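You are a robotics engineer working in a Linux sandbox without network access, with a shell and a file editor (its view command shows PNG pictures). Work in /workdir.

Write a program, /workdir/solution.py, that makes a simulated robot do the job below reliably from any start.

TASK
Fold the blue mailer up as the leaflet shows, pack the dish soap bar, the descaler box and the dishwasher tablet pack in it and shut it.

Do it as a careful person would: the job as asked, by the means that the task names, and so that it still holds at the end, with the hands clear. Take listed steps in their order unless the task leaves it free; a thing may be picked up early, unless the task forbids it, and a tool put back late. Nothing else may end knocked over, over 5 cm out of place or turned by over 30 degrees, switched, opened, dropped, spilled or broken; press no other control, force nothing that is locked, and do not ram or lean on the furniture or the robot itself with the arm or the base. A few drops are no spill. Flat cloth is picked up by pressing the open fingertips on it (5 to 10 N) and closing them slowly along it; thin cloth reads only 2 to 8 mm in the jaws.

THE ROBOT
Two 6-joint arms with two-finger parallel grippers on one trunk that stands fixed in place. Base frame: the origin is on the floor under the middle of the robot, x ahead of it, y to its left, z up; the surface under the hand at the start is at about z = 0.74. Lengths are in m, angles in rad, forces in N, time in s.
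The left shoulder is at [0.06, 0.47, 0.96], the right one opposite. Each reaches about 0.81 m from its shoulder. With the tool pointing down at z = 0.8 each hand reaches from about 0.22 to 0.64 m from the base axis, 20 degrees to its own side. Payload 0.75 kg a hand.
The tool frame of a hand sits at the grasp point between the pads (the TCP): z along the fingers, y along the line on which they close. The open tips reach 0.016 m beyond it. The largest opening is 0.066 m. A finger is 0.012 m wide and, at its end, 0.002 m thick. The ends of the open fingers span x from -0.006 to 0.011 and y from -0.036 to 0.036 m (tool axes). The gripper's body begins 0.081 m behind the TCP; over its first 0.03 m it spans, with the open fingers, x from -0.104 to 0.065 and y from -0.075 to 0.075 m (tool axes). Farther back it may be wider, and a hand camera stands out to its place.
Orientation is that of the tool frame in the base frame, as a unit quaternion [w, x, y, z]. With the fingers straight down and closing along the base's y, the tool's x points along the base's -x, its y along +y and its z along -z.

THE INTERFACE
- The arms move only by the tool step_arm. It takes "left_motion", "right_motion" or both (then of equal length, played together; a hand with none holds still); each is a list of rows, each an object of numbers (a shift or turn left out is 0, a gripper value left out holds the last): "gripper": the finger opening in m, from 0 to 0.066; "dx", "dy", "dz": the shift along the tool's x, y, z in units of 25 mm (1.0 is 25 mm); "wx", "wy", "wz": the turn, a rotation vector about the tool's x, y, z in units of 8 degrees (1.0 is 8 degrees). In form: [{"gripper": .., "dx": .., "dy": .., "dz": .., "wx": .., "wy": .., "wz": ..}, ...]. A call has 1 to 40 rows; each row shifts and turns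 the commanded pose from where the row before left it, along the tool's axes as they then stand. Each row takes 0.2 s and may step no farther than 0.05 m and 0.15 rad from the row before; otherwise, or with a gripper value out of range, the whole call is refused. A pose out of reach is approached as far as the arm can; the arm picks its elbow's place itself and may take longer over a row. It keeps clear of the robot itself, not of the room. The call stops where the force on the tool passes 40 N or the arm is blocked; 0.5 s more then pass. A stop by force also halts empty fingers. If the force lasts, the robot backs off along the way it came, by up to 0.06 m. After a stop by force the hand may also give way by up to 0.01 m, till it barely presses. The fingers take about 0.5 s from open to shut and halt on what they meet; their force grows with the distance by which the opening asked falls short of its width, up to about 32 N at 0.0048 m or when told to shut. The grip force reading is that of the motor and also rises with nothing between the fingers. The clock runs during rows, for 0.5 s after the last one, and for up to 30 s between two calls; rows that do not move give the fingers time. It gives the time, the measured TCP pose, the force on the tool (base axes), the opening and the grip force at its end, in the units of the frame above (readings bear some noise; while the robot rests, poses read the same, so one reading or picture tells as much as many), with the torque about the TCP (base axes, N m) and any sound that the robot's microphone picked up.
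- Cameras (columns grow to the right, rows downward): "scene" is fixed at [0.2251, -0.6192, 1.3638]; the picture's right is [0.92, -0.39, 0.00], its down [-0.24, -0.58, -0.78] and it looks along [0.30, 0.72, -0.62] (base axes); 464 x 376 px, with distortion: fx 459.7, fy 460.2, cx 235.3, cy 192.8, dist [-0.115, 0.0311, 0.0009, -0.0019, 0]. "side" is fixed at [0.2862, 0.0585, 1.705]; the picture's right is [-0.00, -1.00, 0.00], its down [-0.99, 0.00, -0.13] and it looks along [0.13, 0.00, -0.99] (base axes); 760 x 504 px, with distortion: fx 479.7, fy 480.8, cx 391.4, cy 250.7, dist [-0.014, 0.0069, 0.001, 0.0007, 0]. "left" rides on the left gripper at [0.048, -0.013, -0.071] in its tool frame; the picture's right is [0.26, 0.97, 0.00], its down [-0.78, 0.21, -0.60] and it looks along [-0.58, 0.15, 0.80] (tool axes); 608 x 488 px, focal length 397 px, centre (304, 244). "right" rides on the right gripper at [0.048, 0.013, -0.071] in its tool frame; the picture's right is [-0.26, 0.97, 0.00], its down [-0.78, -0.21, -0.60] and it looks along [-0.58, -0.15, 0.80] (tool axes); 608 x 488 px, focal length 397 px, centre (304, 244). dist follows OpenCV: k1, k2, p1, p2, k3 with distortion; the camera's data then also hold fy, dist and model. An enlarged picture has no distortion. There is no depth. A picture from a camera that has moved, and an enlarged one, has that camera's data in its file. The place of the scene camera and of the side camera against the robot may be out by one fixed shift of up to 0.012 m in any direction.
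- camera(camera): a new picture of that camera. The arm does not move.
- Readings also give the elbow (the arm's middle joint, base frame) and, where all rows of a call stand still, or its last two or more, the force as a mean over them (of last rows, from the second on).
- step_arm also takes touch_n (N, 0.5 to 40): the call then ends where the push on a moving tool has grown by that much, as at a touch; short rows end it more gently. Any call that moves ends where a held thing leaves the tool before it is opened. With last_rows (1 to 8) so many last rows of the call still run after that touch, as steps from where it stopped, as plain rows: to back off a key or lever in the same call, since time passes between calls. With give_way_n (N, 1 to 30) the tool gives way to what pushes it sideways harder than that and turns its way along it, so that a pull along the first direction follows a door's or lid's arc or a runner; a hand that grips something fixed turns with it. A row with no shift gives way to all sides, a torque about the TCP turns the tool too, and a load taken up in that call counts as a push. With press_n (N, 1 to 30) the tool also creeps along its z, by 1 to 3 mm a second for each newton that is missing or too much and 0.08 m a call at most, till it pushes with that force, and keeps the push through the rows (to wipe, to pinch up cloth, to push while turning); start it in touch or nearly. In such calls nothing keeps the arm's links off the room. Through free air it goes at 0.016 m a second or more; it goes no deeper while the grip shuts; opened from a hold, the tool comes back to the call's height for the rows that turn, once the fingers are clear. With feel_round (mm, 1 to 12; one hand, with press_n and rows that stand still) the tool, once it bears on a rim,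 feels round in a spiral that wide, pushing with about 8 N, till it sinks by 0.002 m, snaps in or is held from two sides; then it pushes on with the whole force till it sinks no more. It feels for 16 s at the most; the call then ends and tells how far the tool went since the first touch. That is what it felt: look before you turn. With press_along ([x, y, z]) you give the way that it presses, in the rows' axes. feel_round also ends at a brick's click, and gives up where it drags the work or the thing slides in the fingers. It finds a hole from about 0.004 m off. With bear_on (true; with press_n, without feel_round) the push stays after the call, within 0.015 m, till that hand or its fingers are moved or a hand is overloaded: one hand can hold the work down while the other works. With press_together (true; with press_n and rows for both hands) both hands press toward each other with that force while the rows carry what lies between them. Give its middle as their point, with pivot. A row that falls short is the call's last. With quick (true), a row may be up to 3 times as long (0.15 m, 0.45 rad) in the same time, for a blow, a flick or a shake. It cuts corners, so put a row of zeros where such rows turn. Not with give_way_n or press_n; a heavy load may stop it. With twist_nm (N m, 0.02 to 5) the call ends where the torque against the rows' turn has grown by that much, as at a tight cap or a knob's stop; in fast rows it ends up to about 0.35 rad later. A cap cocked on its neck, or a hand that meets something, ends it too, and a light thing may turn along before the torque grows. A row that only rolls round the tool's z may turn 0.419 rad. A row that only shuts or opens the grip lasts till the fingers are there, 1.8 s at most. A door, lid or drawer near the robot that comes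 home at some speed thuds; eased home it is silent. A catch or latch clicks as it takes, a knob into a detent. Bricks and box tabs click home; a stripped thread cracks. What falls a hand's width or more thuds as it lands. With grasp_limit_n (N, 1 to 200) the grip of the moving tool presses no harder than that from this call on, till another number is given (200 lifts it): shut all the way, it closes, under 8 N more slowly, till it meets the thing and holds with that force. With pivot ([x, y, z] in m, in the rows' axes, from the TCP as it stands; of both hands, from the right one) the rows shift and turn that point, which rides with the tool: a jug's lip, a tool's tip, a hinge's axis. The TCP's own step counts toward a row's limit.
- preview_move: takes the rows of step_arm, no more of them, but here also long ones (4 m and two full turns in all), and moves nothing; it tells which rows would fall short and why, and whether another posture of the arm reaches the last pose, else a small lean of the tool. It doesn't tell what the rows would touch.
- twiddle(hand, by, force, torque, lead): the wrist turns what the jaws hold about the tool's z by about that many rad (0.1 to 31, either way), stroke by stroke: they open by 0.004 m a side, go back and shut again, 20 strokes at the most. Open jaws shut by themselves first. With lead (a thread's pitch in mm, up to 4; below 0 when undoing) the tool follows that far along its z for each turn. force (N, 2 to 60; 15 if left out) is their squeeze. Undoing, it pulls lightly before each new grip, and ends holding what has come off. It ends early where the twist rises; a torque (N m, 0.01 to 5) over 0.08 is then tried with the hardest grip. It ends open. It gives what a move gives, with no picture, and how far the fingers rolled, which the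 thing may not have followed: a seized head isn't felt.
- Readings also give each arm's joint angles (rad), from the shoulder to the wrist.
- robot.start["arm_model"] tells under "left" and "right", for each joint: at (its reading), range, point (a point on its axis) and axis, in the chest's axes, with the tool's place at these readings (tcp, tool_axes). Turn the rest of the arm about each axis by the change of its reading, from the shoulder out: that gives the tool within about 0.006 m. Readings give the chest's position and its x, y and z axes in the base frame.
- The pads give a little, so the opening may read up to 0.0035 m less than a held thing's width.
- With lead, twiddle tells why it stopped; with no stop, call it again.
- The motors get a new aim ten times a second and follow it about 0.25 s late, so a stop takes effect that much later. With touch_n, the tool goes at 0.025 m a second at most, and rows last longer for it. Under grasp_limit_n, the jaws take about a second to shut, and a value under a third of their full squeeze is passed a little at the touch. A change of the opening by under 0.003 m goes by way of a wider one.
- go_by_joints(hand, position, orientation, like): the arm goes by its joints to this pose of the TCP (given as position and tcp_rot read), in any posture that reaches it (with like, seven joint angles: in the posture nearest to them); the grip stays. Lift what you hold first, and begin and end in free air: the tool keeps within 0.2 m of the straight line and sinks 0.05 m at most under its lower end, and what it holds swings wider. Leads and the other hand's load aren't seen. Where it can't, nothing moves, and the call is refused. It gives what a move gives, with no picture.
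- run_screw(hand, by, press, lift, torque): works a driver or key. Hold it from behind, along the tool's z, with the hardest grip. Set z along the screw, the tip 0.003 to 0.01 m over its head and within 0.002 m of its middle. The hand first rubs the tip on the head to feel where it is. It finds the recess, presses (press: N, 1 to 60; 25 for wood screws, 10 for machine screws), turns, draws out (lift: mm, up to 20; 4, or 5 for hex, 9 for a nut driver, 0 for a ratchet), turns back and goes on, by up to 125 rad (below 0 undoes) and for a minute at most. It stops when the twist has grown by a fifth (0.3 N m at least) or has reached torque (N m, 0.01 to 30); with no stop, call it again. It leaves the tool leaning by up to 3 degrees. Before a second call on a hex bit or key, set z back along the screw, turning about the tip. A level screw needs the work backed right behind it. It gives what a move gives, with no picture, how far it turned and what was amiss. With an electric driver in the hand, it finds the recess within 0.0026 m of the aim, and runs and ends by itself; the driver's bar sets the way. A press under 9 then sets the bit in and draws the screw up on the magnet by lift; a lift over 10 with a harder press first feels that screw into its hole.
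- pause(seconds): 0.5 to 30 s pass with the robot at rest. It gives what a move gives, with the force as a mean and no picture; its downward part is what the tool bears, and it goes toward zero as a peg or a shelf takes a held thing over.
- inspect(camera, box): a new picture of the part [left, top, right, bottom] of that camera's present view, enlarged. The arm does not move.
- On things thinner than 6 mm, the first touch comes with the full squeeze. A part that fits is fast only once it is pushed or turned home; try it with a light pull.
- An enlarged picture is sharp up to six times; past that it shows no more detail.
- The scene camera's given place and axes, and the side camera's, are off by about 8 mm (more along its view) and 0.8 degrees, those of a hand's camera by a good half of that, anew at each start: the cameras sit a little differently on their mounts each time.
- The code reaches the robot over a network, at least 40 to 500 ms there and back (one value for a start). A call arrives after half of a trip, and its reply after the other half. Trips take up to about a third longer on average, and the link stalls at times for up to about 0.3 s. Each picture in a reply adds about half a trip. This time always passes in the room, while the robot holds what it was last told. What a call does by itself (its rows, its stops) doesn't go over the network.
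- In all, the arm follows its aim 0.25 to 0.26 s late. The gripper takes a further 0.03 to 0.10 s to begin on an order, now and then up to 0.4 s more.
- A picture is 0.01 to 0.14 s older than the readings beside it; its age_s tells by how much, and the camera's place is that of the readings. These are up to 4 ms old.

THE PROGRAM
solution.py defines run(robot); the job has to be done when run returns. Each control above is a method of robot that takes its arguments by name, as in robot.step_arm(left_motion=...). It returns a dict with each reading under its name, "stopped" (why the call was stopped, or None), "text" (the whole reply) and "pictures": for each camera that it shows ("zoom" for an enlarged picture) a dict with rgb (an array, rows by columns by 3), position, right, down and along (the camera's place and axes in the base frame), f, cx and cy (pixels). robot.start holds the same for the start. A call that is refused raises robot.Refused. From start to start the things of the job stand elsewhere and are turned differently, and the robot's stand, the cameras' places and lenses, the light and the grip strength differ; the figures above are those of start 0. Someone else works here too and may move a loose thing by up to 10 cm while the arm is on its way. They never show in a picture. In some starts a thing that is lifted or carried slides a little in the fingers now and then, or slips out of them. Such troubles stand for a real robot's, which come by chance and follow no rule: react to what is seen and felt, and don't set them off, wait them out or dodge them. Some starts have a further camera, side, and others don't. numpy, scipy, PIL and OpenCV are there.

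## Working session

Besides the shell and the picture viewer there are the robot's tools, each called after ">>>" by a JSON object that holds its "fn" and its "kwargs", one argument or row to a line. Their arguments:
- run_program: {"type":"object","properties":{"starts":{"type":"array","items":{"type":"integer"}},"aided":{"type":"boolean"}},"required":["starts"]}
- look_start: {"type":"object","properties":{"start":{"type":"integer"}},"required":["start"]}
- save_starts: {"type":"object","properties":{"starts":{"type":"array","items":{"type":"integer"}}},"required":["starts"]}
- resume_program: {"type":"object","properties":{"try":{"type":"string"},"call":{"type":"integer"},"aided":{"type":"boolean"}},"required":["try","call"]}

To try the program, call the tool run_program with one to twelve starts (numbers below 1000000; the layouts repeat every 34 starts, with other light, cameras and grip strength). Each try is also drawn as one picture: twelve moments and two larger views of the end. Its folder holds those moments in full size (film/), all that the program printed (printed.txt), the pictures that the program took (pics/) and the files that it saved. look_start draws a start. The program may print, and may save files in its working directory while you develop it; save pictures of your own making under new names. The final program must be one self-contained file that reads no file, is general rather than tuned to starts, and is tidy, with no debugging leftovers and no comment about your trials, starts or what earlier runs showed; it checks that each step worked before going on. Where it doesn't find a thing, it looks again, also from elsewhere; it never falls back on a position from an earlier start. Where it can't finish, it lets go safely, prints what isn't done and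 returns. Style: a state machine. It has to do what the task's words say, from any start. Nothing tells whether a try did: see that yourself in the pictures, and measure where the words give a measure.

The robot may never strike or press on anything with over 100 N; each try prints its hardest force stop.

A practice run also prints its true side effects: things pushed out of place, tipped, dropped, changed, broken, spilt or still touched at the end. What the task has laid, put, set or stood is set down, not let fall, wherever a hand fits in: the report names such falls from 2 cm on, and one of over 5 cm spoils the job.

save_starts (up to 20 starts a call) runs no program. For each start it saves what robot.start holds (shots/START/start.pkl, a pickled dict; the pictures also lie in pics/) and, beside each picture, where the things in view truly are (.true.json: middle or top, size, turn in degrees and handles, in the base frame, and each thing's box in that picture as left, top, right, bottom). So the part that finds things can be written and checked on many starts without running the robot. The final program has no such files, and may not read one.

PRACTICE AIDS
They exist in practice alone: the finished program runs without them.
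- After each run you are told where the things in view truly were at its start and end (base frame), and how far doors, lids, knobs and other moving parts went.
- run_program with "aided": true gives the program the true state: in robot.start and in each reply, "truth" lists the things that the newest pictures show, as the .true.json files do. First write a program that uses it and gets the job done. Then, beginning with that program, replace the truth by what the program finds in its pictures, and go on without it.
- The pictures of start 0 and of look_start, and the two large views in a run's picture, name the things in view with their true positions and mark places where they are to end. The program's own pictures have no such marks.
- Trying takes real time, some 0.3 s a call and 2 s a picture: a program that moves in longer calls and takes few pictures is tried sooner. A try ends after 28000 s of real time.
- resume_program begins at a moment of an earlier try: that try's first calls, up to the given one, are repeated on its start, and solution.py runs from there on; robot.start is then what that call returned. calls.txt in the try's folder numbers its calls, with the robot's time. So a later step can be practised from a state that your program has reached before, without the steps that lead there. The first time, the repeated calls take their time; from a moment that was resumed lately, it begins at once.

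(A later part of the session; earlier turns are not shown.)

```bash
cd /workdir; cat dev/final/90_job.py
```

```text
# ---------------------------------------------------------------- the job

class Job(Worker):
    """A state machine. Each state does one step and tells whether it saw it done; if not, the step is tried again."""

    TRIES = 4
    CALIBRATION = [((0, 0.2, -1), (1, 0, 0), (70, 40, 0), 260), ((0, 0.2, -1), (1, 0, 0), (0, 130, 0), 190),
                   ((-0.3, 0.1, -1), (1, 1, 0), (90, 80, 0), 220), ((0, 0.35, -1), (0, 1, 0), (30, 40, 0), 280),
                   ((0, 0, -1), (0, 1, 0), (100, 80, 0), 210), ((0.25, 0.15, -1), (-1, 0, 0), (20, 100, 0), 210),
                   ((0, 1, -2), (-1, 1, 0), (0, 90, 0), 270), ((0, 1, -1.2), (-1, 0, -0.3), (20, 70, 0), 270),
                   ((-0.3, 1, -0.7), (-1, 0, -1), (10, 80, 0), 270), ((0, 1, -0.4), (-1, 0, -1), (10, 70, 0), 280),
                   ((0, 1, -0.75), (0, 0, -1), (30, 110, 0), 260), ((0, 1, -0.5), (1, 0, -1), (60, 80, 0), 250),
                   ((0, 1, -0.65), (1, 0, 0), (10, 60, 0), 290), ((0, 1, -1), (1, 0, 0), (50, 40, 0), 260)]
    HOLDS = {"stand back": (LEFT, "left flap"), "stand front": (LEFT, "left flap"), "right": (LEFT, "front wall"),
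             "left": (RIGHT, "front wall"), "closing": (RIGHT, "front wall")}
    LOCKED = {"outer": 89.6, "top": 81, "inner": 98.3, "front ear": 89, "back ear": 89}
    STATES = {
        "survey the table": ("survey",),
        "lay the blank straight": ("place_blank",),
        "calibrate": ("calibrate",),
        "lift the front wall": ("lift_wall", FRONT),
        "lift the back wall": ("lift_wall", BACK),
        "stand the back wall up": ("stand_back_wall",),
        "stand the front wall up": ("stand_front_wall",),
        "fold the right ears in": ("fold_ears", RIGHT),
        "raise the right wall": ("raise_side", RIGHT),
        "lock the right wall": ("lock_side", RIGHT),
        "fold the left ears in": ("fold_ears", LEFT),
        "raise the left wall": ("raise_side", LEFT),
        "lock the left wall": ("lock_side", LEFT),
        "set the box down": ("place_box",),
        "pack the descaler box": ("pack", 0),
        "pack the tablet pack": ("pack", 1),
        "pack the soap bar": ("pack", 2),
        "fold the left wing": ("fold_wing", LEFT),
        "fold the right wing": ("fold_wing", RIGHT),
        "fold the tuck flap": ("fold_tuck",),
        "shut the lid": ("shut",)}
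    NEXT = dict(zip(STATES, [*STATES, "done"][1:]))

    def __init__(self, robot):
        super().__init__(robot)
        self.state, self.tries = "survey the table", 0
        self.places, self.pried = {}, set()

    def run(self):
        while self.state != "done":
            if self.step(self.state):
                self.state, self.tries = self.NEXT[self.state], 0
            else:
                self.tries += 1
                if self.tries == self.TRIES:
                    return self.give_up()

    def step(self, state):
        method, *arguments = self.STATES[state]
        try:
            return getattr(self, method)(*arguments)
        except Trouble as trouble:
            print(f"{state}: {trouble}")
            self.recover()
            return False

    def recover(self):
        """Let go of everything, and see afresh how the mailer stands."""
        for side in sorted(SIDES, key=lambda side: self.holds[side] is not None):
            try:
                if self.holds[side] in self.items:
                    self.put_back(side, self.holds[side])
                else:
                    self.withdraw(side, OPEN)
            except Trouble as trouble:
                print(f"while letting go: {trouble}")
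        try:
            if self.mailer:
                self.doubts = {name: 10 if doubt == 4 else doubt for name, doubt in self.doubts.items()}
                self.measure(RIGHT)
        except Trouble as trouble:
            print(f"while looking at the mailer: {trouble}")

    def give_up(self):
        self.recover()
        states = list(self.STATES)
        print("Not done:", ", ".join(states[states.index(self.state):]))

    # ------------------------------------------------------------ getting ready

    def survey(self):
        views = self.survey_views(1 - 0.08 * self.tries)
        frame = find_blank(views)
        if frame is None:
            return False
        frame = self.calibrate_on(views, frame, 1)
        if frame is None:
            return False
        self.room.find_edges(views, frame)
        for item in self.items:
            item.frame = item.search(views, self.room, (470, 10), (260, 430))
        if any(item.frame is None for item in self.items):
            return False
        self.mailer = Mailer(frame)
        self.room.find_obstacles(views, np.vstack([self.mailer.points()] + [item.points() for item in self.items]))
        self.choose_places()
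        return True

    def choose_places(self):
        for stage, *neighbours in (["left"], ["closing", "left"], ["stand back", "left"], ["lift front", "stand back"],
                                   ["lift back", "lift front", "stand back"], ["stand front", "stand back", "left"],
                                   ["right", "stand front", "left"]):
            self.places[stage] = self.choose_place(stage, [self.places[name] for name in neighbours])

    def calibrate_on(self, views, frame, least):
        frame, agreeing = calibrate(self.arms, views, frame)
        self.body.fixed_poses |= {view.source: view.pose for view in views if view.joints is None and agreeing[view.source]}
        self.agreeing = agreeing  # DEV
        return frame if min(agreeing[name] for name in SIDES.values()) >= least else None

    def choose_place(self, stage, preferred):
        """A place for the mailer at which the hands have room for a stage; a preferred one, if that will do."""
        def within_reach(frame):
            for index, (side, T, _) in enumerate(poses):
                if not self.arms[side].is_easy(frame @ T):
                    poses.insert(0, poses.pop(index))
                    return False
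            return True

        poses, hands, card = list(STAGES[stage]), hands_in(stage), card_in(stage)
        places = grid(np.arange(265, 440, 10), np.arange(-170, 111, 10), np.arange(-30, 31, 10)).reshape(-1, 3)
        middle = np.mean([place_of(frame) for frame in preferred[:1]] * 2 + [[365, 10, 0]], axis=0)
        costs = np.linalg.norm((places - middle) * [1, 1, 4], axis=1)
        frames = preferred + [on_table(*place) for place in places[np.argsort(costs)]]
        frames = [frame for frame in frames if self.room.on_table(apply(frame, [[-85, -125, 0], [-85, 125, 0]])).all()]
        spare = [min(self.room.clearance(apply(frame, hands)) - 17, self.room.clearance(apply(frame, card)) - 7) for frame in frames]
        lacking = np.minimum(spare + 4 * (np.arange(len(frames)) < len(preferred)), 0)
        for index in np.argsort(-lacking, kind="stable"):
            if lacking[index] > -25 and within_reach(frames[index]):
                return frames[index]
        raise Trouble(f"there is no room for the {stage} stage")

    def work_area(self, stages):
        """The part of the table that the mailer and the hands pass over in some stages."""
        card = apply(inverse(self.mailer.frame), self.mailer.points()[::3])
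        frames, points = [self.mailer.frame] + [self.places[stage] for stage in stages], []
        for stage, start, place in zip(stages, frames, frames[1:]):
            points += [apply(frame, card) for frame in line(start, place, 10, 0.04)]
            points += [apply(place @ T, hand_points(side, grip)) for side, T, grip in STAGES[stage]]
        points = np.vstack(points)
        return cKDTree(points[points[:, 2] < 28, :2])

    def make_room(self, stage):
        """Put aside the things that would be in the way of a stage; if possible, out of the way of all later ones too."""
        stages = list(STAGES)[list(STAGES).index(stage):]
        for item in self.items:
            if not item.packed and item.lies_in(self.work_area(stages if stage == "lift front" else [stage])):
                self.put_aside(item, *self.get_over(item), stages)

    def place_blank(self):
        self.bring_to("lift front")
        return self.is_placed("lift front")

    def is_placed(self, stage):
        frame, place = self.mailer.frame, self.places[stage]
        room, best = (self.room.clearance(apply(T, hands_in(stage))) for T in (frame, place))
        return (is_near(frame, place, 12, 4) and room > min(best, 10) - 8
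                and all(self.arms[side].posture(frame @ T) is not None for side, T, _ in STAGES[stage]))

    def drag(self, stage):
        """Press on the flat parts with the shut fingers of both hands, and draw the mailer to its place for a stage."""
        def way(side):
            spots = [(0, 130), (0, 190), (-25, 170), (25, 170), (0, 90), (-75, 100), (150, 100)]
            for (x, out), lean in itertools.product(spots[:7 if self.mailer.angles["front"] < 10 else 5], (20, 35)):
                poses = [shift(*apply(frame, [x, side * out, 0])) @ pressing(side, 0, 0, CARD, lean) for frame in frames]
                if all(is_clear(side, T, frame) for T, frame
                       in ((shift(z=35) @ poses[0], frames[0]), (poses[0], frames[0]), (poses[-1], frames[-1]))):
                    return poses

        def is_clear(side, T, frame):
            hand = apply(T, hand_points(side, 0))
            return (self.arms[side].is_easy(T) and self.room.clearance(hand) > 5
                    and raised.query(apply(inverse(frame), hand), distance_upper_bound=20)[0].min() > 12)

        card = self.mailer.changed(np.eye(4)).points()
        raised = cKDTree(card[card[:, 2] > 10])
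        frames = [self.mailer.frame, *line(self.mailer.frame, self.places[stage], 15, 0.06)]
        ways = {side: poses for side in SIDES if (poses := way(side))}
        if not ways:
            raise Trouble("neither hand can draw the mailer to its place")
        self.rest()
        for side, poses in ways.items():
            self.press(side, "card", inverse(frames[0]) @ poses[0], 14, 0)
        self.body.move({side: poses[:1] for side, poses in ways.items()},
                       loads={side: 4 * unit(poses[-1][:3, 3] - poses[0][:3, 3]) - 14 * Z for side, poses in ways.items()})
        self.body.move({side: poses[1:] for side, poses in ways.items()})
        self.mailer = self.mailer.changed(frames[-1])
        self.rest()
        self.measure(RIGHT)

    def carry(self, side, stage):
        """Take the mailer to its place for a stage, with the hand that pinches its front wall."""
        self.travel(-side, self.rest_pose(-side), OPEN)
        grip, load = self.aim(side), self.arms[side].load
        self.go(side, [shift(z=4) @ grip], load=0 * Z)
        self.body.move({side: [frame @ shift(z=4) @ grip for frame in line(self.mailer.frame, self.places[stage], 10, 0.04)]})
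        self.mailer = self.mailer.changed(self.places[stage])
        self.go(side, [grip], load=load)
        self.measure(-side)

    def bring_to(self, stage):
        """Clear the place for a stage and take the mailer there, as far as that can be done without a new pinch."""
        self.make_room(stage)
        if not self.is_placed(stage):
            for side in SIDES:
                if self.is_holding(side, "front wall"):
                    self.carry(side, stage)
            if stage in FLAT_STAGES:
                self.drag(stage)

    def hold(self, stage):
        """Have the mailer at its place for a stage, and held as that stage needs it."""
        side, name = self.HOLDS[stage]
        self.bring_to(stage)
        if not self.is_holding(side, name):
            self.release(side)
            self.release(-side)
            if name == "front wall":
                self.measure(side)
                self.pinch(side, name, on_front_wall(side, np.clip(self.mailer.angles["front"], 85, 90)), shift(-3, 32 * side, 60), 12)
            else:
                self.press(side, name, ON_LEFT_FLAP, 20)
            self.measure(-side)
            if name == "front wall":
                self.bring_to(stage)

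    def calibrate(self):
        self.measure()
        views = self.fixed_views(260)
        for side in SIDES:
            for choice in self.CALIBRATION:
                views += self.look(side, [choice])
            self.travel(side, self.rest_pose(side), OPEN)
        frame = self.calibrate_on(views + self.fixed_views(260), self.mailer.frame, 6)
        if frame is not None:
            self.mailer = Mailer(frame)
        return frame is not None

    # ------------------------------------------------------------ the end walls

    def get_under_ear(self, end):
        """Lift the right ear of an end wall by its edge till it stays ajar, and slide a finger under it."""
        def tip():
            return -apply(inverse(self.mailer.frame) @ self.arms[RIGHT].pose, FINGERTIP - OPEN / 2 * Y)[1]

        finger, name = partial(prying, end), f"right {ENDS[end]} ear"
        self.press(LEFT, "end wall", on_end_wall(end), 20, 30)
        self.reach(RIGHT, finger(EAR_END + 16, 45), OPEN)
        self.go(RIGHT, [finger(EAR_END + 10, 8)])
        self.body.settle(RIGHT, 2)
        for _ in range(4):
            if name in self.pried:
                self.go(RIGHT, [finger(EAR_END + 7, 3), finger(EAR_END - 9, 2.6)], pace=4, load=1.5 * Y)
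                if tip() < EAR_END - 3.5:
                    return
                self.go(RIGHT, [finger(EAR_END + 6, 3)], load=0 * Z)
            self.go(RIGHT, [finger(EAR_END + 6, 4), finger(EAR_END + 4, 1.5)], pace=3)
            self.go(RIGHT, [finger(EAR_END, 1)], pace=1, load=4 * Y - 1 * Z)
            self.go(RIGHT, [finger(EAR_END, 1)] * 4, load=8.5 * Y - 3 * Z)
            self.pried.add(name)
            self.expect({name: 13})
            crease = tip() - 41
            self.go(RIGHT, [finger(crease + 41 * cos(a), 0.8 + 41 * sin(a)) for a in np.linspace(7.6, 38, 5)], load=[0, 4.5, -2.5])
            self.go(RIGHT, [finger(EAR_END + 5, 20), finger(EAR_END + 12, 10), finger(EAR_END + 10, 6)], load=0 * Z)
        raise Trouble(f"no finger got under the {name}")

    def lift_wall(self, end):
        """Slide a finger in under an end wall, by way of its right ear, and heave it up."""
        under = partial(under_wall, end)
        name, peak, rest = ENDS[end], *((62, 30) if end == BACK else (80, 48))
        self.bring_to("lift " + name)
        if self.mailer.angles[name] < 10:
            self.get_under_ear(end)
            self.press(LEFT, "base", ON_BASE, 20, 52)
        else:
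            self.press(LEFT, "base", ON_BASE, 20, 52)
            self.reach(RIGHT, under(8, 150), OPEN)
            self.go(RIGHT, [under(5, 115)], pace=7)
        self.expect({name: rest})
        self.go(RIGHT, [under(3.5, 101), under(3, 86)], pace=7, load=2 * Y)
        self.go(RIGHT, [under(2, 80), under(2, 76), under(2, 75)], load=5 * Y)
        self.go(RIGHT, [under(4, 75), under(6, 74)], load=3 * (Y + Z))
< truncated lines 290-398 >
...4 + 6 * s, -(OPEN - 36 * s) / 2) for s in np.linspace(0, 1, 8)[1:]],
                grip=30, gradual=True)
        self.body.clicked = False
        for _ in range(2):
            self.go(side, [pinching(12)] * 2, grip=0, load=0 * Z, grasp_limit_n=200)
            for z, force in ((10, 8), (7, 13)):
                if not self.body.clicked:
                    self.go(side, [pinching(z)] * 2, grip=0, load=-force * Z, grasp_limit_n=10)
            if self.body.clicked:
                break
            self.go(side, [pinching(12, 73, 16)] * 2, grip=16, load=0 * Z)
        self.body.move({side: [self.arms[side].pose]}, grips={side: 0}, loads={side: -5 * Z}, grasp_limit_n=200)
        self.go(side, [pinching(20)] * 2, grip=45, load=0 * Z)
        self.go(side, [shift(x=-10) @ pinching(100, 78)])
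        if self.body.clicked:
            self.expect({f"{name} {part}": angle for part, angle in self.LOCKED.items()}, self.FIXED)
        return self.measure(side)[name + " outer"] > 80 and self.body.clicked

    def place_box(self):
        if not self.is_placed("closing"):
            self.hold("closing")
        return self.is_placed("closing")

    # ------------------------------------------------------------ the things to pack

    def can_grasp(self, side, item, T, margin):
        poses = T, T @ OVER_ITEM, T @ shift(z=-40)
        return (all(self.arms[side].is_easy(way) for way in poses[:2])
                and self.room.clearance(apply(T, hand_points(side, OPEN))) > margin
                and all(self.is_free(side, way, OPEN, 2, item) for way in poses))

    def best_grasp(self, item, frame, leans=(PACKING_LEAN, 0, -25, 35), margin=6):
        """The best way (side, the thing's frame, lean) to take a thing that lies at frame, or None."""
        ways = itertools.product(leans, sorted(SIDES, key=lambda side: -side * frame[1, 3]),
                                 sorted((frame, frame @ turn(Z, 180)), key=lambda way: -way[0, 0]))
        return next(((side, way, lean) for lean, side, way in ways if self.can_grasp(side, item, way @ across_item(lean), margin)), None)

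    def beside(self, item):
        return cKDTree(np.vstack([other.points() for other in self.items if other is not item] + [self.mailer.points()]))

    def free_place(self, side, item, lean, stages):
        """The nearest good place for a thing, out of the way for as many of the stages as possible."""
        others = self.beside(item)
        places = grid(np.arange(225, 660, 15), np.arange(-480, self.room.rack + 130, 15), np.arange(-180, 180, 30)).reshape(-1, 3)
        places = places[np.argsort(np.linalg.norm(places[:, :2] - item.frame[:2, 3], axis=1) + 0.2 * np.abs(places[:, 2]))]
        outline = item.points(np.eye(4))[::3]
        for count, leans in [(count, [PACKING_LEAN]) for count in range(len(stages), 0, -1)] + [(1, [lean])]:
            area = self.work_area(stages[:count])
            if lean == PACKING_LEAN and not item.lies_in(area):
                return item.frame
            for place in places[area.query(places[:, :2], distance_upper_bound=50)[0] > 38]:
                frame = on_table(*place)
                points = apply(frame, outline)
                if (self.room.on_table(points, 15).all() and self.room.clearance(points) > 20
                        and area.query(points[:, :2], distance_upper_bound=30)[0].min() > 20
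                        and others.query(points, distance_upper_bound=40)[0].min() > 30
                        and self.can_grasp(side, item, frame @ across_item(lean), 14)
                        and self.best_grasp(item, frame, leans, 14)):
                    return frame
        raise Trouble(f"there is no free place for the {item.name}")

    def find_again(self, item):
        self.rest()
        frame = item.search(self.survey_views(), self.room, (470, 10), (260, 430))
        if frame is None:
            raise Trouble(f"the {item.name} is not to be seen")
        item.frame = frame

    def sight_item(self, side, item):
        """Look at a thing from where the hand is; tells whether it still lies where it was thought to."""
        view = self.body.hand_view(side)
        frame = item.sight(view, item.frame)
        if frame is None:
            views = [view] + [self.body.fixed_view(name) for name in self.body.fixed]
            frame = item.search(views, self.room, item.frame[:2, 3], (130, 130))
        if frame is None:
            self.find_again(item)
            return False
        frame = frame @ turn(Z, 180 * (frame[:3, 0] @ item.frame[:3, 0] < 0))
        still, item.frame = is_near(frame, item.frame, 10, 12), frame
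        return still

    def draw_in(self, item):
        """Press on a thing that the fingers cannot get round, and draw it to where they can."""
        def touching(heading, lean):
            toward = np.array([cos(heading), sin(heading), 0])
            return fingertips(item.frame[:3, 3] + (item.size[2] + 1) * Z, -sin(lean) * toward - cos(lean) * Z, -toward)

        def choose():
            others = self.beside(item)
            for distance, way in itertools.product(range(40, 161, 20), range(0, 360, 30)):
                move = shift(distance * cos(way), distance * sin(way))
                points = np.vstack([item.points(frame) for frame in line(item.frame, move @ item.frame, 20)])
                if (self.room.on_table(points, 15).all() and self.room.clearance(points) > 8 and others.query(points)[0].min() > 8
                        and self.best_grasp(item, shift(*-0.3 * move[:3, 3]) @ move @ item.frame)
                        and self.best_grasp(item, move @ item.frame, margin=14)):
                    for side, *slant in itertools.product(SIDES, range(90, 320, 20), (15, 35)):
                        poses = [step @ touching(*slant) for step in (shift(z=70), np.eye(4), move)]
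                        if all(self.arms[side].is_easy(T) and self.is_free(side, T, 24, 10, item) for T in poses):
                            return side, slant, move
            raise Trouble(f"the {item.name} cannot be reached")

        side, slant, move = choose()
        self.travel(side, shift(z=70) @ touching(*slant), OPEN)
        if self.sight_item(side, item):
            T = touching(*slant)
            self.body.move({side: [shift(z=8) @ T]}, grips={side: 24})
            self.body.move({side: [T]}, 4, loads={side: -5 * Z})
            self.body.move({side: [move @ T]}, 10)
            self.withdraw(side, 24)
            item.frame = move @ item.frame

    def get_over(self, item):
        """Bring a hand over a thing and see where exactly it lies; gives the hand's side and its lean."""
        for _ in range(4):
            self.rest()
            if grasp := self.best_grasp(item, item.frame):
                side, item.frame, lean = grasp
                self.travel(side, item.frame @ across_item(lean) @ OVER_ITEM, OPEN)
                if self.sight_item(side, item):
                    return side, lean
            else:
                self.draw_in(item)
        raise Trouble(f"no hand got over the {item.name}")

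    def has_item(self, side, item):
        return -4 < self.arms[side].opening - item.size[1] < 2.5

    def pick_up(self, side, item, lean):
        arm, T = self.arms[side], item.frame @ across_item(lean)
        self.body.move({side: [T @ shift(z=-28)]})
        self.body.settle(side)
        self.body.move({side: [T]}, 10)
        self.body.move({side: [T]}, grips={side: 0})
        if not self.has_item(side, item):
            raise Trouble(f"the {arm.name} hand did not get hold of the {item.name}")
        arm.grip, arm.held, self.holds[side] = item.size[1], item.points(inverse(across_item(lean))), item
        item.origin, item.lean, item.frame = item.frame, lean, None
        item.in_hand = self.body.hand_view(side)
        self.body.move({side: [shift(z=35) @ T]})

    def bring_over(self, side, item, frame, offset):
        """Carry a thing to an offset from a place, and see that it still sits in the fingers as it did."""
        arm = self.arms[side]
        self.body.play({side: self.route(side, shift(*offset) @ frame @ across_item(item.lean), arm.grip)})
        arm.learn()
        if not self.has_item(side, item):
            raise Trouble(f"the {item.name} has slipped out of the fingers")
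        self.body.hand_view(side)

    def set_down(self, side, item, frame, height):
        arm, T = self.arms[side], frame @ across_item(item.lean)
        self.body.move({side: [shift(z=height) @ T]})
        self.body.settle(side)
        self.body.move({side: [shift(z=3) @ T]}, 10)
        self.body.move({side: [arm.aim] * 2}, grips={side: item.size[1] + 7})
        arm.held, self.holds[side], item.frame = arm.held[:0], None, frame
        self.body.move({side: [shift(z=height) @ T]})

    def put_back(self, side, item):
        """After trouble with a thing in the hand: set it down where it came from, or see where it fell."""
        arm = self.arms[side]
        if self.has_item(side, item):
            self.body.move({side: [shift(z=max(90 - arm.aim[2, 3], 0)) @ arm.aim]})
            self.body.play({side: self.route(side, shift(z=35) @ item.origin @ across_item(item.lean), arm.grip)})
            self.set_down(side, item, item.origin, 35)
        else:
            arm.held, self.holds[side], item.frame = arm.held[:0], None, item.origin
            self.withdraw(side, item.size[1] + 7)
            self.find_again(item)

    def put_aside(self, item, side, lean, stages):
        frame = self.free_place(side, item, lean, stages)
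        if frame is not item.frame:
            self.pick_up(side, item, lean)
            self.bring_over(side, item, frame, 45 * Z)
            self.set_down(side, item, frame, 25)
        self.rest()

    def is_inside(self, item):
        return (np.abs(apply(inverse(self.mailer.frame) @ item.frame, item.corners())[:, :2]) < [HALF_DEPTH + 3, HALF_WIDTH]).all()

    def pack(self, index):
        item = self.items[index]
        self.rest()
        self.measure(RIGHT if index == 1 else LEFT)
        if not self.is_inside(item):
            side, lean = self.get_over(item)
            if lean != PACKING_LEAN:
                self.put_aside(item, side, lean, ["closing"])
                side, lean = self.get_over(item)
            if lean != PACKING_LEAN:
                return False
            self.pick_up(side, item, lean)
            frame = self.mailer.frame
            self.bring_over(side, item, frame @ shift(*item.berth), 95 * Z - 25 * frame[:3, 0])
            above = self.arms[side].aim
            self.measure()
            if not is_near(frame, self.mailer.frame, 15, 8):
                raise Trouble("the mailer has been moved")
            self.set_down(side, item, self.mailer.frame @ shift(*item.berth), 70)
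            self.body.move({side: [above]})
            if not item.shows_in(self.body.hand_view(side)):
                self.find_again(item)
        item.packed = self.is_inside(item)
        return item.packed

    # ------------------------------------------------------------ the lid

    def hold_tuck(self, side):
        """Pinch the tuck flap, with the box at its place and the lid upright; gives the flap's angle."""
        if not self.is_holding(side, "tuck flap"):
            self.release(-side)
            self.measure(side)
            if not self.is_placed("closing"):
                self.hold("closing")
                self.release(RIGHT)
            angles = self.mailer.angles
            T = on_tuck(side, angles["tuck"], max(angles["back"] + 0.6 * angles["lid"] + 2, 84))
            self.pinch(side, "tuck flap", T, shift(*-100 * T[:3, 2]), 0)
            self.go(side, [on_tuck(side, angles["tuck"])], load=-7 * Z)
            self.expect({"back": 88, "lid": 1}, 5)
            self.measure(-side)
        return self.mailer.angles["tuck"]

    def fold_wing(self, side):
        name = SIDES[side] + " wing"
        self.hold_tuck(-side)
        self.reach(side, way_to_wing(side), 0)
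        self.go(side, [behind_wing(side, -20)])
        self.expect({name: 99}, 50)
        self.go(side, [behind_wing(side, a) for a in np.linspace(-5, 170, 13)])
        self.body.pause(3)
        self.go(side, [behind_wing(side, a) for a in np.linspace(155, 70, 7)] + [shift(y=80 * side) @ behind_wing(side, 70)])
        return self.measure(side)[name] > 88

    def fold_tuck(self):
        start = self.hold_tuck(LEFT)
        self.expect({"tuck": 53}, 30)
        self.go(LEFT, [on_tuck(LEFT, a) for a in np.linspace(start, 84, 11)[1:]])
        self.body.pause(3)
        self.go(LEFT, [on_tuck(LEFT, a) for a in np.linspace(75, 52, 4)], load=0 * Z)
        self.go(LEFT, [on_tuck(LEFT, 52)] * 2, grip=24)
        self.holds[LEFT] = None
        self.go(LEFT, [on_tuck(LEFT, 52) @ shift(z=-100)])
        return self.measure(RIGHT)["tuck"] > 40

    def lead_tuck_in(self, slope, tuck, back):
        """Press the tuck flap square to the lid, and lower the lid till the flap is behind the front wall."""
        self.reach(RIGHT, shift(z=30) @ astride_tuck(slope, tuck - 12, 54, back), 54)
        self.go(RIGHT, [astride_tuck(slope, tuck - 12, 54, back)])
        self.body.settle(RIGHT)
        self.expect({"lid": 40, "tuck": 65}, 40)
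        self.go(RIGHT, [astride_tuck(slope + 3 * s, tuck + (108 - tuck) * s, 54, back + (85 - back) * s)
                        for s in np.linspace(0, 1, 8)], pace=5, load=-3 * Z)
        way = [astride_tuck(s, np.interp(s, [57, 69], [107, 104])) for s in np.linspace(slope + 14, 69, 5)]
        self.go(RIGHT, way[:1], grip=43, gradual=True, pace=4)
        for index, T in enumerate(way[1:], 1):
            self.go(RIGHT, [T], pace=5)
            if index > 2 and self.arms[RIGHT].pose[2, 3] > self.arms[RIGHT].aim[2, 3] + 2.5:
                self.go(RIGHT, way[index - 1:0:-1], pace=8)
                self.withdraw(RIGHT, OPEN)
                return False
        self.go(RIGHT, [on_lid(75, 85, 47, 10, 56)], grip=47)
        self.go(RIGHT, [on_lid(75, 85, radius=56)], grip=OPEN, gradual=True, pace=3)
        return True

    def shut(self):
        self.press(LEFT, "rim", ON_RIM, 14, 40)
        angles = self.measure(RIGHT)
        slope = angles["back"] + angles["lid"] - 90
        if slope > 62:
            self.reach(RIGHT, shift(z=25) @ on_lid(min(angles["lid"], 79), 86), OPEN)
        elif not self.lead_tuck_in(slope, angles["tuck"], angles["back"]):
            return False
        self.expect({"lid": 91, "tuck": 88}, 50)
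        self.expect({"back": 90}, 4)
        self.go(RIGHT, [on_lid(*angles) for angles in ((79, 86), (83, 87), (87, 88), (89, 89), (90, 90))], load=-12 * Z)
        self.body.pause(3)
        self.go(RIGHT, [shift(z=2) @ on_lid(90, 90)], load=0 * Z)
        self.go(RIGHT, [shift(z=25) @ on_lid(90, 90)], pace=5)
        self.rest()
        angles = self.measure(RIGHT)
        self.rest()
        return angles["back"] + angles["lid"] > 174


def run(robot):
    Job(robot).run()
```

```bash
cd /workdir; sed -n 286,402p dev/final/90_job.py
```

```text
        self.expect({name: rest})
        self.go(RIGHT, [under(3.5, 101), under(3, 86)], pace=7, load=2 * Y)
        self.go(RIGHT, [under(2, 80), under(2, 76), under(2, 75)], load=5 * Y)
        self.go(RIGHT, [under(4, 75), under(6, 74)], load=3 * (Y + Z))
        self.go(RIGHT, [under(a, 74) for a in range(10, peak + 1, 10)], load=[-3 * end * sin(peak), 0, 3 * cos(peak)])
        self.body.pause(3)
        self.go(RIGHT, [under(a, 74) for a in np.arange(peak - 10, peak / 2 - 15, -10)], load=0 * Z)
        self.go(RIGHT, [under(peak / 2 - 14, 150)])
        return self.measure(RIGHT)[name] > 0.75 * rest

    def overbend(self, end, peak, force):
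        """Press an end wall far past upright, so that it springs back to upright."""
        def push(angle):
            return np.array([-end * sin(angle + 10), 0, cos(angle + 10)])

        self.expect({ENDS[end]: 87} | {f"{side} {ENDS[end]} ear": -20 for side in SIDES.values()})
        self.go(RIGHT, [against_wall(end, 138)], load=4 * push(138))
        self.go(RIGHT, [against_wall(end, a) for a in np.linspace(141, peak, 6)], load=force * push(peak))
        self.body.pause(3)
        self.go(RIGHT, [against_wall(end, peak - 11)], load=0 * Z)

    def stand_back_wall(self):
        self.hold("stand back")
        start = max(self.mailer.angles["back"] - 13, 14)
        self.reach(RIGHT, behind_lid(start + 10, out=165), 0)
        self.go(RIGHT, [behind_lid(start, out=160), behind_lid(start)])
        self.expect({"back": 122, "lid": 7})
        self.go(RIGHT, [behind_lid(a) for a in [*np.arange(start + 10, 126, 10), 130]], pace=30)
        self.measure()
        self.go(RIGHT, [behind_lid(130 + 4 * s, 155 - 102 * s, 52 - 97 * s ** 2, 24 + 26 * s, -20 * s)
                        for s in np.linspace(0, 1, 9)[1:]])
        self.overbend(BACK, 156, 21)
        self.expect({"lid": 1}, 10)
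        self.go(RIGHT, [against_wall(BACK, a) for a in (135, 120, 105)]
                + [behind_lid(80, 56, -25, 46, -20), behind_lid(40, 85, 45, 42, -10), behind_lid(40, 85, 160, 42)])
        return self.measure(RIGHT)["back"] > 82

    def stand_front_wall(self):
        on_wall = partial(against_wall, FRONT)
        self.hold("stand front")
        start = self.mailer.angles["front"] - 24
        self.reach(RIGHT, shift(z=80) @ on_wall(start), 0)
        self.go(RIGHT, [on_wall(start)])
        self.expect({"front": 128}, 10)
        self.go(RIGHT, [on_wall(a) for a in np.linspace(start + 10, 130, 10)], load=2 * X)
        self.measure()
        self.overbend(FRONT, 154, 20)
        self.go(RIGHT, [on_wall(a) for a in range(135, 60, -10)] + [shift(z=70) @ on_wall(65)], pace=30)
        return self.measure(RIGHT)["front"] > 82

    # ------------------------------------------------------------ the side walls

    def fold_ears(self, side):
        self.hold(SIDES[side])
        ears = {end: f"{SIDES[side]} {ENDS[end]} ear" for end in (FRONT, BACK)}
        for end, name in ears.items():
            if self.mailer.angles[name] < 55:
                approach, *way = way_to_ear(side, end)
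                self.reach(side, approach, 0)
                self.go(side, way)
                self.expect({name: 78}, 50)
                self.go(side, [behind_ear(side, end, a) for a in np.linspace(-35, 142, 14)])
                self.body.pause(1)
                self.go(side, [behind_ear(side, end, a) for a in np.linspace(127, 60, 7)]
                        + [shift(0, 60 * side, 30) @ behind_ear(side, end, 60)])
        angles = self.measure(side)
        return min(angles[name] for name in ears.values()) > 55

    def raise_side(self, side):
        """Tilt the mailer, bring a finger under the side flap, and fold the flap up and over."""
        def rolling(angle):
            return at_flap(side, (81.5 - 50 * sin(angle) + 2 * cos(angle), 66 + 50 * cos(angle) + 2 * sin(angle)), 33, OPEN / 2)

        name, under = SIDES[side], partial(under_flap, side)
        self.hold(name)
        grip, frame = self.aim(-side), self.mailer.frame
        self.reach(side, under(0, 1, 75, 25), OPEN)
        self.go(-side, [tilted(side, share) @ grip for share in (0.25, 0.5, 0.75, 1)], load=-1 * Z)
        self.go(side, [under(0, 1, 58, -32), under(0, 1, 0, -32)])
        self.expect({name + " outer": 42, name + " top": 25})
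        shares = np.linspace(1, 0, 9)[1:]
        self.body.move({-side: [frame @ tilted(side, share) @ grip for share in shares],
                        side: [frame @ under(55 - 71 * share, share) for share in shares]}, 100, loads={-side: -12 * Z})
        self.go(side, [under(a, radius=116) for a in np.linspace(60, 88, 5)])
        self.go(side, [rolling(a) for a in np.linspace(10, 70, 5)])
        self.go(side, [rolling(a) for a in np.linspace(55, 10, 4)] + [under(a, radius=116) for a in (80, 70, 60)]
                + [at_flap(side, place, 33, OPEN / 2) for place in ((190, 110), (200, 130))], pace=30)
        if side == RIGHT:
            self.nudge_back_wall()
        return self.measure(side)[name + " outer"] > 30

    def nudge_back_wall(self):
        self.reach(RIGHT, beside_lid(105, 135), OPEN)
        self.expect({"back": 82}, 10)
        self.go(RIGHT, [beside_lid(105, 52)], pace=30)
        self.go(RIGHT, [beside_lid(24, 52)], pace=10)
        self.go(RIGHT, [beside_lid(75, 52), beside_lid(75, 140)], pace=30)

    def lock_side(self, side):
        """Roll the inner wall down inside, pinch both walls together and push the tab into its slot."""
        def inside(angle):
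            top = np.interp(angle, [120, 165], [88, 84])
            return on_flap(90, top, angle - top, 54)

        name, pinching = SIDES[side], partial(across_side_wall, side)
        self.hold(name)
        if self.mailer.angles[name + " outer"] < 30 and not self.raise_side(side):
            return False
        self.reach(side, at_flap(side, (192, 98), 68, -OPEN / 2), OPEN)
        self.body.settle(side)
        self.expect({name + " outer": 90, name + " top": 82, name + " inner": 98}, 50)
        self.go(side, rolling_in(side))
        self.go(side, [at_flap(side, inside(120 + 42 * s), 84 + 6 * s, -(OPEN - 36 * s) / 2) for s in np.linspace(0, 1, 8)[1:]],
                grip=30, gradual=True)
        self.body.clicked = False
        for _ in range(2):
            self.go(side, [pinching(12)] * 2, grip=0, load=0 * Z, grasp_limit_n=200)
```

```bash
cd /workdir; cat dev/final/52_tracking.py; cat tools/lg.py | head -40; cat tools/tr.py | head -50
```

```text
# ---------------------------------------------------------------- following the mailer as it is folded

class Tracker:
    """Fits the mailer's pose and creases to a set of pictures: roughly by outline and lines, then finely by edges."""

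    SHRINK = 3
    RANGES = {"ear": (-60, 120), "wing": (-40, 120), "lid": (-20, 95), "tuck": (-40, 112)}

    def __init__(self, views, near):
        self.views = views
        self.votes = [cv2.resize(view.blue - view.ground, None, fx=1 / self.SHRINK, fy=1 / self.SHRINK,
                                 interpolation=cv2.INTER_AREA) for view in views]
        self.cell_areas = [(self.SHRINK * np.linalg.norm(view.eye - near) / view.focal) ** 2 for view in views]

    def outlines(self, mailer):
        """For each picture, a small mask of where the card should show."""
        corners = [apply(T, np.c_[outline, 0 * outline[:, 0]]) for T, outline in zip(mailer.poses(), OUTLINES)]
        ends, corners = np.cumsum([len(part) for part in corners])[:-1], np.vstack(corners)
        for view, votes in zip(self.views, self.votes):
            pixels, depth = view.project(corners)
            mask = np.zeros(votes.shape, np.uint8)
            for polygon, nearest in zip(np.split(np.int32(16 * ((pixels + 0.5) / self.SHRINK - 0.5)), ends), np.split(depth, ends)):
                if nearest.min() > 10:
                    cv2.fillPoly(mask, [polygon], 1, shift=4)
            yield mask > 0

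    def cover(self, mailer):
        """How many mm² of blue the card would cover in the pictures, less those of ground."""
        return sum(area * votes[mask].sum() for mask, votes, area in zip(self.outlines(mailer), self.votes, self.cell_areas))

    def lines(self, mailer, chosen):
        """How well the pictures show a line along the chosen edges, on the same scale."""
        total = 0
        for view in self.views:
            edges = Edges(view, mailer, chosen)
            inner = edges.profile(view.colour, np.array([-3.0]))
            change = np.abs(edges.profile(view.colour, np.array([0.0, 2, 4])) - inner).max((1, 2))
            blue, dark = edges.profile(view.blue, np.array([-3.0]))[:, 0], edges.profile(view.dark, np.array([4.0]))[:, 0]
            total += (30 * (np.clip(change / 0.35, 0, 1) - 0.45) * blue * (1 - dark)).sum()
        return total

    def slide(self, mailer, steps):
        """Move the mailer over the table while that lets it cover more blue."""
        best = self.cover(mailer)
        for step in steps:
            for _ in range(8):
                moves = [mailer.changed(mailer.frame @ on_table(*sign * step * way))
                         for way in np.diag([1, 1, 0.5]) for sign in (1, -1)]
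                scores = [self.cover(move) for move in moves]
                if max(scores) < best + 20:
                    break
                best, mailer = max(scores), moves[np.argmax(scores)]
        return mailer

    def search(self, mailer):
        """Look for the mailer all round where it was."""
        places = grid(np.arange(-120, 121, 24), np.arange(-120, 121, 24), [-24, 0, 24]).reshape(-1, 3)
        moves = sorted((mailer.changed(mailer.frame @ on_table(*place)) for place in places), key=self.cover)
        return max((self.slide(move, (12, 6, 3)) for move in moves[-4:]), key=self.cover)

    def swing(self, mailer, names, expected, doubts, step):
        """Try some creases at all angles that they may have."""
        def angles(name):
            lowest, highest = self.RANGES.get(name.split()[-1], (-3, 160))
            near = expected[name] + step * np.arange(-(2.5 * doubts[name] // step), 2.5 * doubts[name] // step + 1)
            return np.unique(np.clip(near, lowest, highest))

        def score(guess):
            surprise = sum(min(abs(guess.angles[name] - expected[name]) / 15, 1) for name in names)
            return self.cover(guess) + self.lines(guess, chosen) - 250 * surprise

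        chosen = MOVED_BY[EDGE_PANEL][:, [NAMES.index(name) for name in names]].any(1)
        return max((mailer.changed(**dict(zip(names, values))) for values in itertools.product(*map(angles, names))), key=score)

    def refine(self, mailer, doubts):
        """Gauss-Newton on the edges. Each camera may be a little out of place."""
        hinges = len(NAMES) - 1
        spread = np.r_[15, 15, 8, [doubts[name] for name in NAMES[1:]], [0.8] * 3 * len(self.views)]
        values, place, angles = 0 * spread, place_of(mailer.frame), np.array([mailer.angles[name] for name in NAMES[1:]])
        for reach in (8, 6, 4, 3, 2, 2):
            poses = mailer.poses()
            pivots, axes = (np.einsum("nij,nj->ni", poses[:, :3, :3], v) for v in (CREASE_POINTS, CREASE_AXES))
            pivots, axes[0] = pivots + poses[:, :3, 3], Z
            rows, errors = [], []
            for index, view in enumerate(self.views):
                points, panels, across, misses = match_edges(view, mailer, reach)
                turning = np.radians(np.einsum("nhi,ni->nh", np.cross(axes, points[:, None] - pivots), across))
                J = np.zeros((len(points), len(spread)))
                J[:, :2], J[:, 2:3 + hinges] = across[:, :2], turning * (MOVED_BY[panels] | (np.arange(len(NAMES)) == 0))
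                own = slice(3 + hinges + 3 * index, 6 + hinges + 3 * index)
                J[:, own] = across
                rows.append(J)
                errors.append(misses - across @ values[own])
            J, errors = np.vstack(rows), np.concatenate(errors)
            weighted = J.T * robust_weights(errors, reach)
            values = values + np.linalg.solve(weighted @ J + np.diag(spread ** -2.0), weighted @ errors - values / spread ** 2)
            mailer = Mailer(on_table(*(place + values[:3])), dict(zip(NAMES[1:], angles + values[3:3 + hinges])))
        self.matched = int((np.abs(errors) < 1).sum())
        return mailer

    def misfit(self, mailer):
        """The share of the card's outline in the pictures that shows bare table."""
        counts = np.zeros(2)
        for mask, view in zip(self.outlines(mailer), self.views):
            v, u = self.SHRINK * np.array(np.nonzero(ndimage.binary_erosion(mask))) + 1
            counts += [image[v.clip(0, view.size[1] - 1), u.clip(0, view.size[0] - 1)].sum() for image in (view.wood, view.blue)]
        return counts[0] / max(counts.sum(), 1)

    def fit(self, mailer, before, doubts):
        """From the expected shape and the one last measured: first how far the step got, then crease by crease."""
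        expected, doubtful = mailer.angles, [name for name in NAMES[1:] if doubts[name] >= 10]
        mailer = self.slide(mailer, (8, 4, 2))
        if doubtful:
            chosen = MOVED_BY[EDGE_PANEL][:, [NAMES.index(name) for name in doubtful]].any(1)
            shapes = [mailer.changed(**{name: before[name] + share * (expected[name] - before[name]) for name in doubtful})
                      for share in np.linspace(1, 0, 11)]
            mailer = shapes[np.argmax([self.cover(shape) + self.lines(shape, chosen) + 300 * (shape is shapes[0]) for shape in shapes])]
            mailer = self.refine(self.slide(mailer, (4, 2)), doubts)
        if "lid" in doubtful and "tuck" in doubtful:
            mailer = self.swing(mailer, ["lid", "tuck"], expected, doubts, 12)
        for name in doubtful:
            mailer = self.swing(mailer, [name], expected, doubts, 4)
        return self.refine(mailer, {name: min(doubt, 6) for name, doubt in doubts.items()})


import sys; sys.path.insert(0,'/workdir/tools')
from fl import *
d=rundir(int(sys.argv[1]),sys.argv[2])[0]; a,b=(int(sys.argv[3]),int(sys.argv[4])) if len(sys.argv)>3 else (0,9999)
L=load_log(d); fs=[]
for e in L:
    if e['kind']=='view' and a<=e['call']<=b: fs.append(e['file']); 
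    if e['kind']=='track' and a<=e['calls'][-1]<=b:
        M,A,t=e['true']; print(e['calls'],e['where'],'exp',place_of(e['frame']).round(0),'true',None if M is None else place_of(M).round(0),t,{k:round(v) for k,v in A.items() if abs(v)>2})
if len(sys.argv)>5: mont(fs,'/workdir/tmp/a.png',int(sys.argv[5]),(int(sys.argv[6]),int(int(sys.argv[6])*.8)))
"""tr.py RUN START [noside] [v] [a-b]: run the tracker over the logged looks, chained"""
exec(open('/workdir/tools/fl.py').read())
def abbr(k): return "".join(w[0] if len(k.split())>1 else w[:2] for w in k.split())
def entries(run,st):
    d=rundir(run,st)[0]; L=load_log(d); V={e['call']:e for e in L if e['kind']=='view'}; out=[]; prev=None
    for e in L:
        if e['kind']=='track': e['views']=[V[c] for c in e['calls']]; e['before']=prev; out.append(e); prev=e['result']
    return d,out
def track(views,m,before,doubts):
    t=Tracker(views,m.frame[:3,3]); r=t.fit(m,before,doubts); return r,t
if __name__=='__main__':
  run=int(sys.argv[1]); opts=sys.argv[3:]
  for st in sys.argv[2].split(','):
    d,E=entries(run,st); last=None; res=[]
    rng=[tuple(map(int,o.split('-'))) for o in opts if '-' in o]
    for e in E:
        if rng and not rng[0][0]<=e['calls'][-1]<=rng[0][1]: continue
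        views=[view_of(d,v) for v in e['views'] if not('noside' in opts and v['source']=='side')]
        m=Mailer(e['frame'],e['angles']); before=e['before'][1] if e['before'] else m.angles
        ed={k:v for k,v in e['doubts'].items() if k!='pose'}
        if len(ed)==len(NAMES)-1: ed={k:v for k,v in ed.items() if not e['before'] or e['angles'][k]!=e['before'][1][k] or v>4}
        else:
            for sd in SIDES.values():
                if ed.get(sd+' inner')==30: del ed[sd+' inner']
                if ed.get(sd+' back ear')==1: L={f'{sd} {p}':a for p,a in Job.LOCKED.items()}; m=m.changed(**L); ed|=dict.fromkeys(L,0.3)
        if last is None: D=dict.fromkeys(NAMES[1:],0.3 if not rng else 4)
        else: before=last.angles; m=m.changed(**{k:last.angles[k] for k in m.angles if k not in ed})
        D={k:min(v,4) for k,v in D.items()}|ed
        c=time.process_time(); r,t=track(views,m,before,D); c=time.process_time()-c; last=r
        M,A,tilt=e['true']; dp=place_of(inverse(e['B']@M)@r.frame) if M is not None else np.zeros(3)
        bad={abbr(k):(round(r.angles[k]),round(v)) for k,v in A.items() if abs(r.angles[k]-v)>(9 if 'ear' in k or 'top' in k or 'inner' in k else 4)}
        res.append(dp); mf=t.misfit(r)
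        if bad or np.abs(dp*[1,1,2]).max()>2.5 or mf>0.13 or 'v' in opts:
            print(st,e['calls'][-1],e['state'][:14],e['where'].split('/')[-1][:12],len(views),dp,'n%d mf%.3f %.1fs'%(t.matched,mf,c),' '.join('%s%d/%d'%(k,*v) for k,v in bad.items()),flush=True)
        if 'pic' in opts:
            fs=[]
            for i,(v,ve) in enumerate(zip(views,[v for v in e['views'] if not('noside' in opts and v['source']=='side')])): fs.append(f'/workdir/tmp/o{i}.png'); cv2.imwrite(fs[-1],overlay(v,rgb_of(d,ve),r,reach=2))
            mont(fs,'/workdir/tmp/a.png',3,(560,450))
    print(st,len(res),'rms',np.sqrt(np.mean(np.square(res),0)),'mean',np.mean(res,0))
```

```bash
cd /workdir; cat dev/aid.py | head -c 9000; echo ------; cat dev/t.py; echo -----; cat dev/final/70_body.py
```

```text
# truth instead of the tracker; logs what the tracker would get
def true_state(truth):
    A={}; M=None
    for t in truth or []:
        n=t["name"]
        if n=="blue mailer": M=on_table(t["centre"][0]*1000,t["centre"][1]*1000,t["yaw"]+90); A["tilt"]=t["tilt"]
        elif n.startswith("blue mailer ") and "now" in t:
            A[n[12:].replace("wall top","top").replace(" wall","").replace("lid wing","wing").replace(" flap","")]=t["now"]
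    return M,A
def gather(views):
    M=None; A={}
    for v in views:
        m,a=true_state(v.entry["truth"]); A|=a; M=m if m is not None else M
    return M,A
def short(A): return " ".join("%s%.0f"%("".join(w[0] if len(k.split())>1 else w[:2] for w in k.split()),v) for k,v in sorted(A.items()) if abs(v)>2.5)
_cal=Job.calibrate_on
def _calibrate_on(s,views,frame,least):
    f=_cal(s,views,frame,least); M,_=gather(views)
    if f is not None and M is not None: s.B=f@inverse(M); note("  cal",list(s.agreeing.values()),fmt(place_of(f)),"true",fmt(place_of(M)))
    LOG.append(dict(kind="cal",frame=f,true=M,poses=[v.pose for v in views],calls=[v.entry["call"] for v in views],arms={k:(a.offsets,a.base,a.camera) for k,a in s.arms.items()},fixed=dict(s.body.fixed_poses)))
    return f
Job.calibrate_on=_calibrate_on
_track=Worker.track
USE_TRUTH=False
def _aided(s,views):
    M,A=gather(views); tilt=A.pop("tilt",0)
    LOG.append(dict(kind="track",where=where(),state=s.state,calls=[v.entry["call"] for v in views],frame=s.mailer.frame,angles=dict(s.mailer.angles),doubts=dict(s.doubts),true=(M,A,tilt),B=getattr(s,"B",None),
        arms={k:dict(pose=a.pose,opening=a.opening,points=np.float32(a.shape(a.joints,a.opening))) for k,a in s.arms.items()},holds={k:str(h) for k,h in s.holds.items()},items=[(i.frame,i.packed) for i in s.items]))
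    m=s.mailer.changed(s.mailer.frame if M is None else s.B@M,**A) if USE_TRUTH else _track(s,views)
    LOG[-1]["result"]=(m.frame,dict(m.angles)); s.last_true=(M,A,tilt)
    return m
Worker.track=_aided
_ls=Job.step
def _step2(s,state):
    ok=_ls(s,state)
    if not ok: print("FAILED",state,s.body.robot.n)
    if not getattr(s,"last_true",None): note("ok" if ok else "FAILED")
    if getattr(s,"last_true",None) and s.last_true[0] is not None: M,A,t=s.last_true; note("    ","ok" if ok else "FAILED",fmt(place_of(M)),"t%d"%t if t else "",short(A)); s.last_true=None
    return ok
Job.step=_step2
------
SHOW=("back","front","lid","tuck")
PROBE=("shut the lid",); PROBE_IN=("lead_tuck_in",); Job.TRIES=3
-----
# ---------------------------------------------------------------- moving and looking

class Body:
    """Both arms and the cameras."""

    def __init__(self, robot):
        self.robot = robot
        self.arms = {side: Arm(robot.start, side) for side in SIDES}
        self.fixed = {name: View(picture, name) for name, picture in robot.start["pictures"].items()
                      if name not in SIDES.values()}
        self.fixed_poses = {name: view.pose for name, view in self.fixed.items()}
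        self.clicked = False

    def call(self, control, **arguments):
        try:
            return self.take(getattr(self.robot, control)(**arguments))
        except self.robot.Refused as refusal:
            for arm in self.arms.values():
                arm.forget_orders()
            raise Trouble(f"{control} was refused: {refusal}") from None

    def take(self, reply):
        for arm in self.arms.values():
            arm.read(reply)
        self.clicked |= "click" in str(reply.get("heard"))
        return reply

    def pause(self, seconds):
        self.call("pause", seconds=seconds)

    def play(self, paths, grips=None, loads=None, gradual=False, pace=30, swing=0.11, resumed=False, **options):
        """Run joint paths ({side: path}) together, changing grips (at once or gradually) and loads on the way."""
        paths = {side: self.arms[side].subdivided(path, pace, swing) for side, path in paths.items()}
        loads = {side: np.array((loads or {}).get(side, arm.load), float) for side, arm in self.arms.items()}
        count = max(max(len(path), int(np.linalg.norm(loads[side] - self.arms[side].load) / 5) + 1)
                    for side, path in paths.items())
        motions = {}
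        for side, path in paths.items():
            arm = self.arms[side]
            rows = motions[arm.name + "_motion"] = arm.rows(path + [path[-1]] * (count - len(path)), loads[side])
            if side in (grips or {}):
                end = grips[side]
                for row, opening in zip(rows, np.linspace(arm.grip, end, len(path) + 1)[1:] if gradual else [end]):
                    if opening == end or min(abs(opening - arm.grip), abs(opening - end)) > 3.2:
                        arm.grip, row["gripper"] = opening, float(opening) / 1000
        for first in range(0, count, 40):
            reply = self.call("step_arm", **{name: rows[first:first + 40] for name, rows in motions.items()}, **options)
            for arm in self.arms.values():
                arm.anchored &= f"{arm.name} hand out of reach" not in reply["text"]
            if reply["stopped"]:
                rest = {}
                for side, arm in self.arms.items():
                    path = paths.get(side, [arm.goal])
                    rest[side] = path[int(np.argmin([np.linalg.norm(q - arm.joints) for q in path])):]
                    arm.forget_orders()
                if resumed or "held thing" not in reply["stopped"] or any(len(arm.held) for arm in self.arms.values()):
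                    raise Trouble(reply["stopped"].split(" (the readings")[0])
                return self.play(rest, grips, loads, gradual, pace, swing, True, **options)

    def move(self, targets, pace=20, **how):
        """Move tools ({side: poses}) in straight lines through the poses."""
        paths = {}
        for side, poses in targets.items():
            arm = self.arms[side]
            paths[side] = arm.trace([T for A, B in zip([arm.aim] + poses, poses) for T in line(A, B, pace)])
        self.play(paths, **how)

    def settle(self, side, times=1):
        """Bring a free hand nearer to its aim."""
        arm = self.arms[side]
        for _ in range(times):
            if np.linalg.norm(difference(arm.pose, arm.aim)[:3]) > 1:
                error = arm.goal - arm.joints
                arm.learn()
                arm.drift = np.where(np.abs(error) > 0.001, np.sign(error), 0)
                self.play({side: [arm.goal]})

    def true_up(self, side, may_anchor):
        """After a free move, take up the error that is left: as the arm's own, or as one of its order."""
        arm = self.arms[side]
        arm.anchored &= is_near(arm.pose, arm.aim, 9, 2.5)
        if arm.anchored:
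            arm.learn()
        elif may_anchor:
            self.anchor(side)
            arm.learn()
        else:
            arm.order = arm.order + arm.joints - arm.goal
            self.play({side: [arm.goal]})

    def anchor(self, side):
        """Give a free arm its aim afresh, so that the rows that follow start from a known order."""
        arm = self.arms[side]
        T = arm.chain(arm.order)[0]
        x, y, z, w = Rotation.from_matrix(T[:3, :3]).as_quat().tolist()
        self.call("go_by_joints", hand=arm.name, position=(T[:3, 3] / 1000 + TABLE_TOP).tolist(),
                  orientation=[w, x, y, z], like=np.insert(arm.order, 2, 0).tolist())
        arm.anchored = True

    def hand_view(self, side):
        arm = self.arms[side]
        view = View(self.robot.camera(camera=arm.name)["pictures"][arm.name], arm.name, arm.joints)
        view.pose = arm.pose @ arm.camera
        return view

    def fixed_view(self, name, around=None, radius=0):
        """A picture of a fixed camera: all of it, or enlarged round a point."""
        if around is None:
            view = View(self.robot.camera(camera=name)["pictures"][name], name)
        else:
            whole = self.fixed[name]
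            middle, depth = whole.project(np.asarray(around, float))
            half = np.minimum(whole.size / whole.size[1] * radius * whole.focal / depth, whole.size / 2)
            middle = np.clip(middle, half, whole.size - half)
            box = np.int32(np.r_[middle - half, middle + half]).tolist()
            view = View(self.robot.inspect(camera=name, box=box)["pictures"]["zoom"], name)
        view.pose = self.fixed_poses[name]
        return view
```

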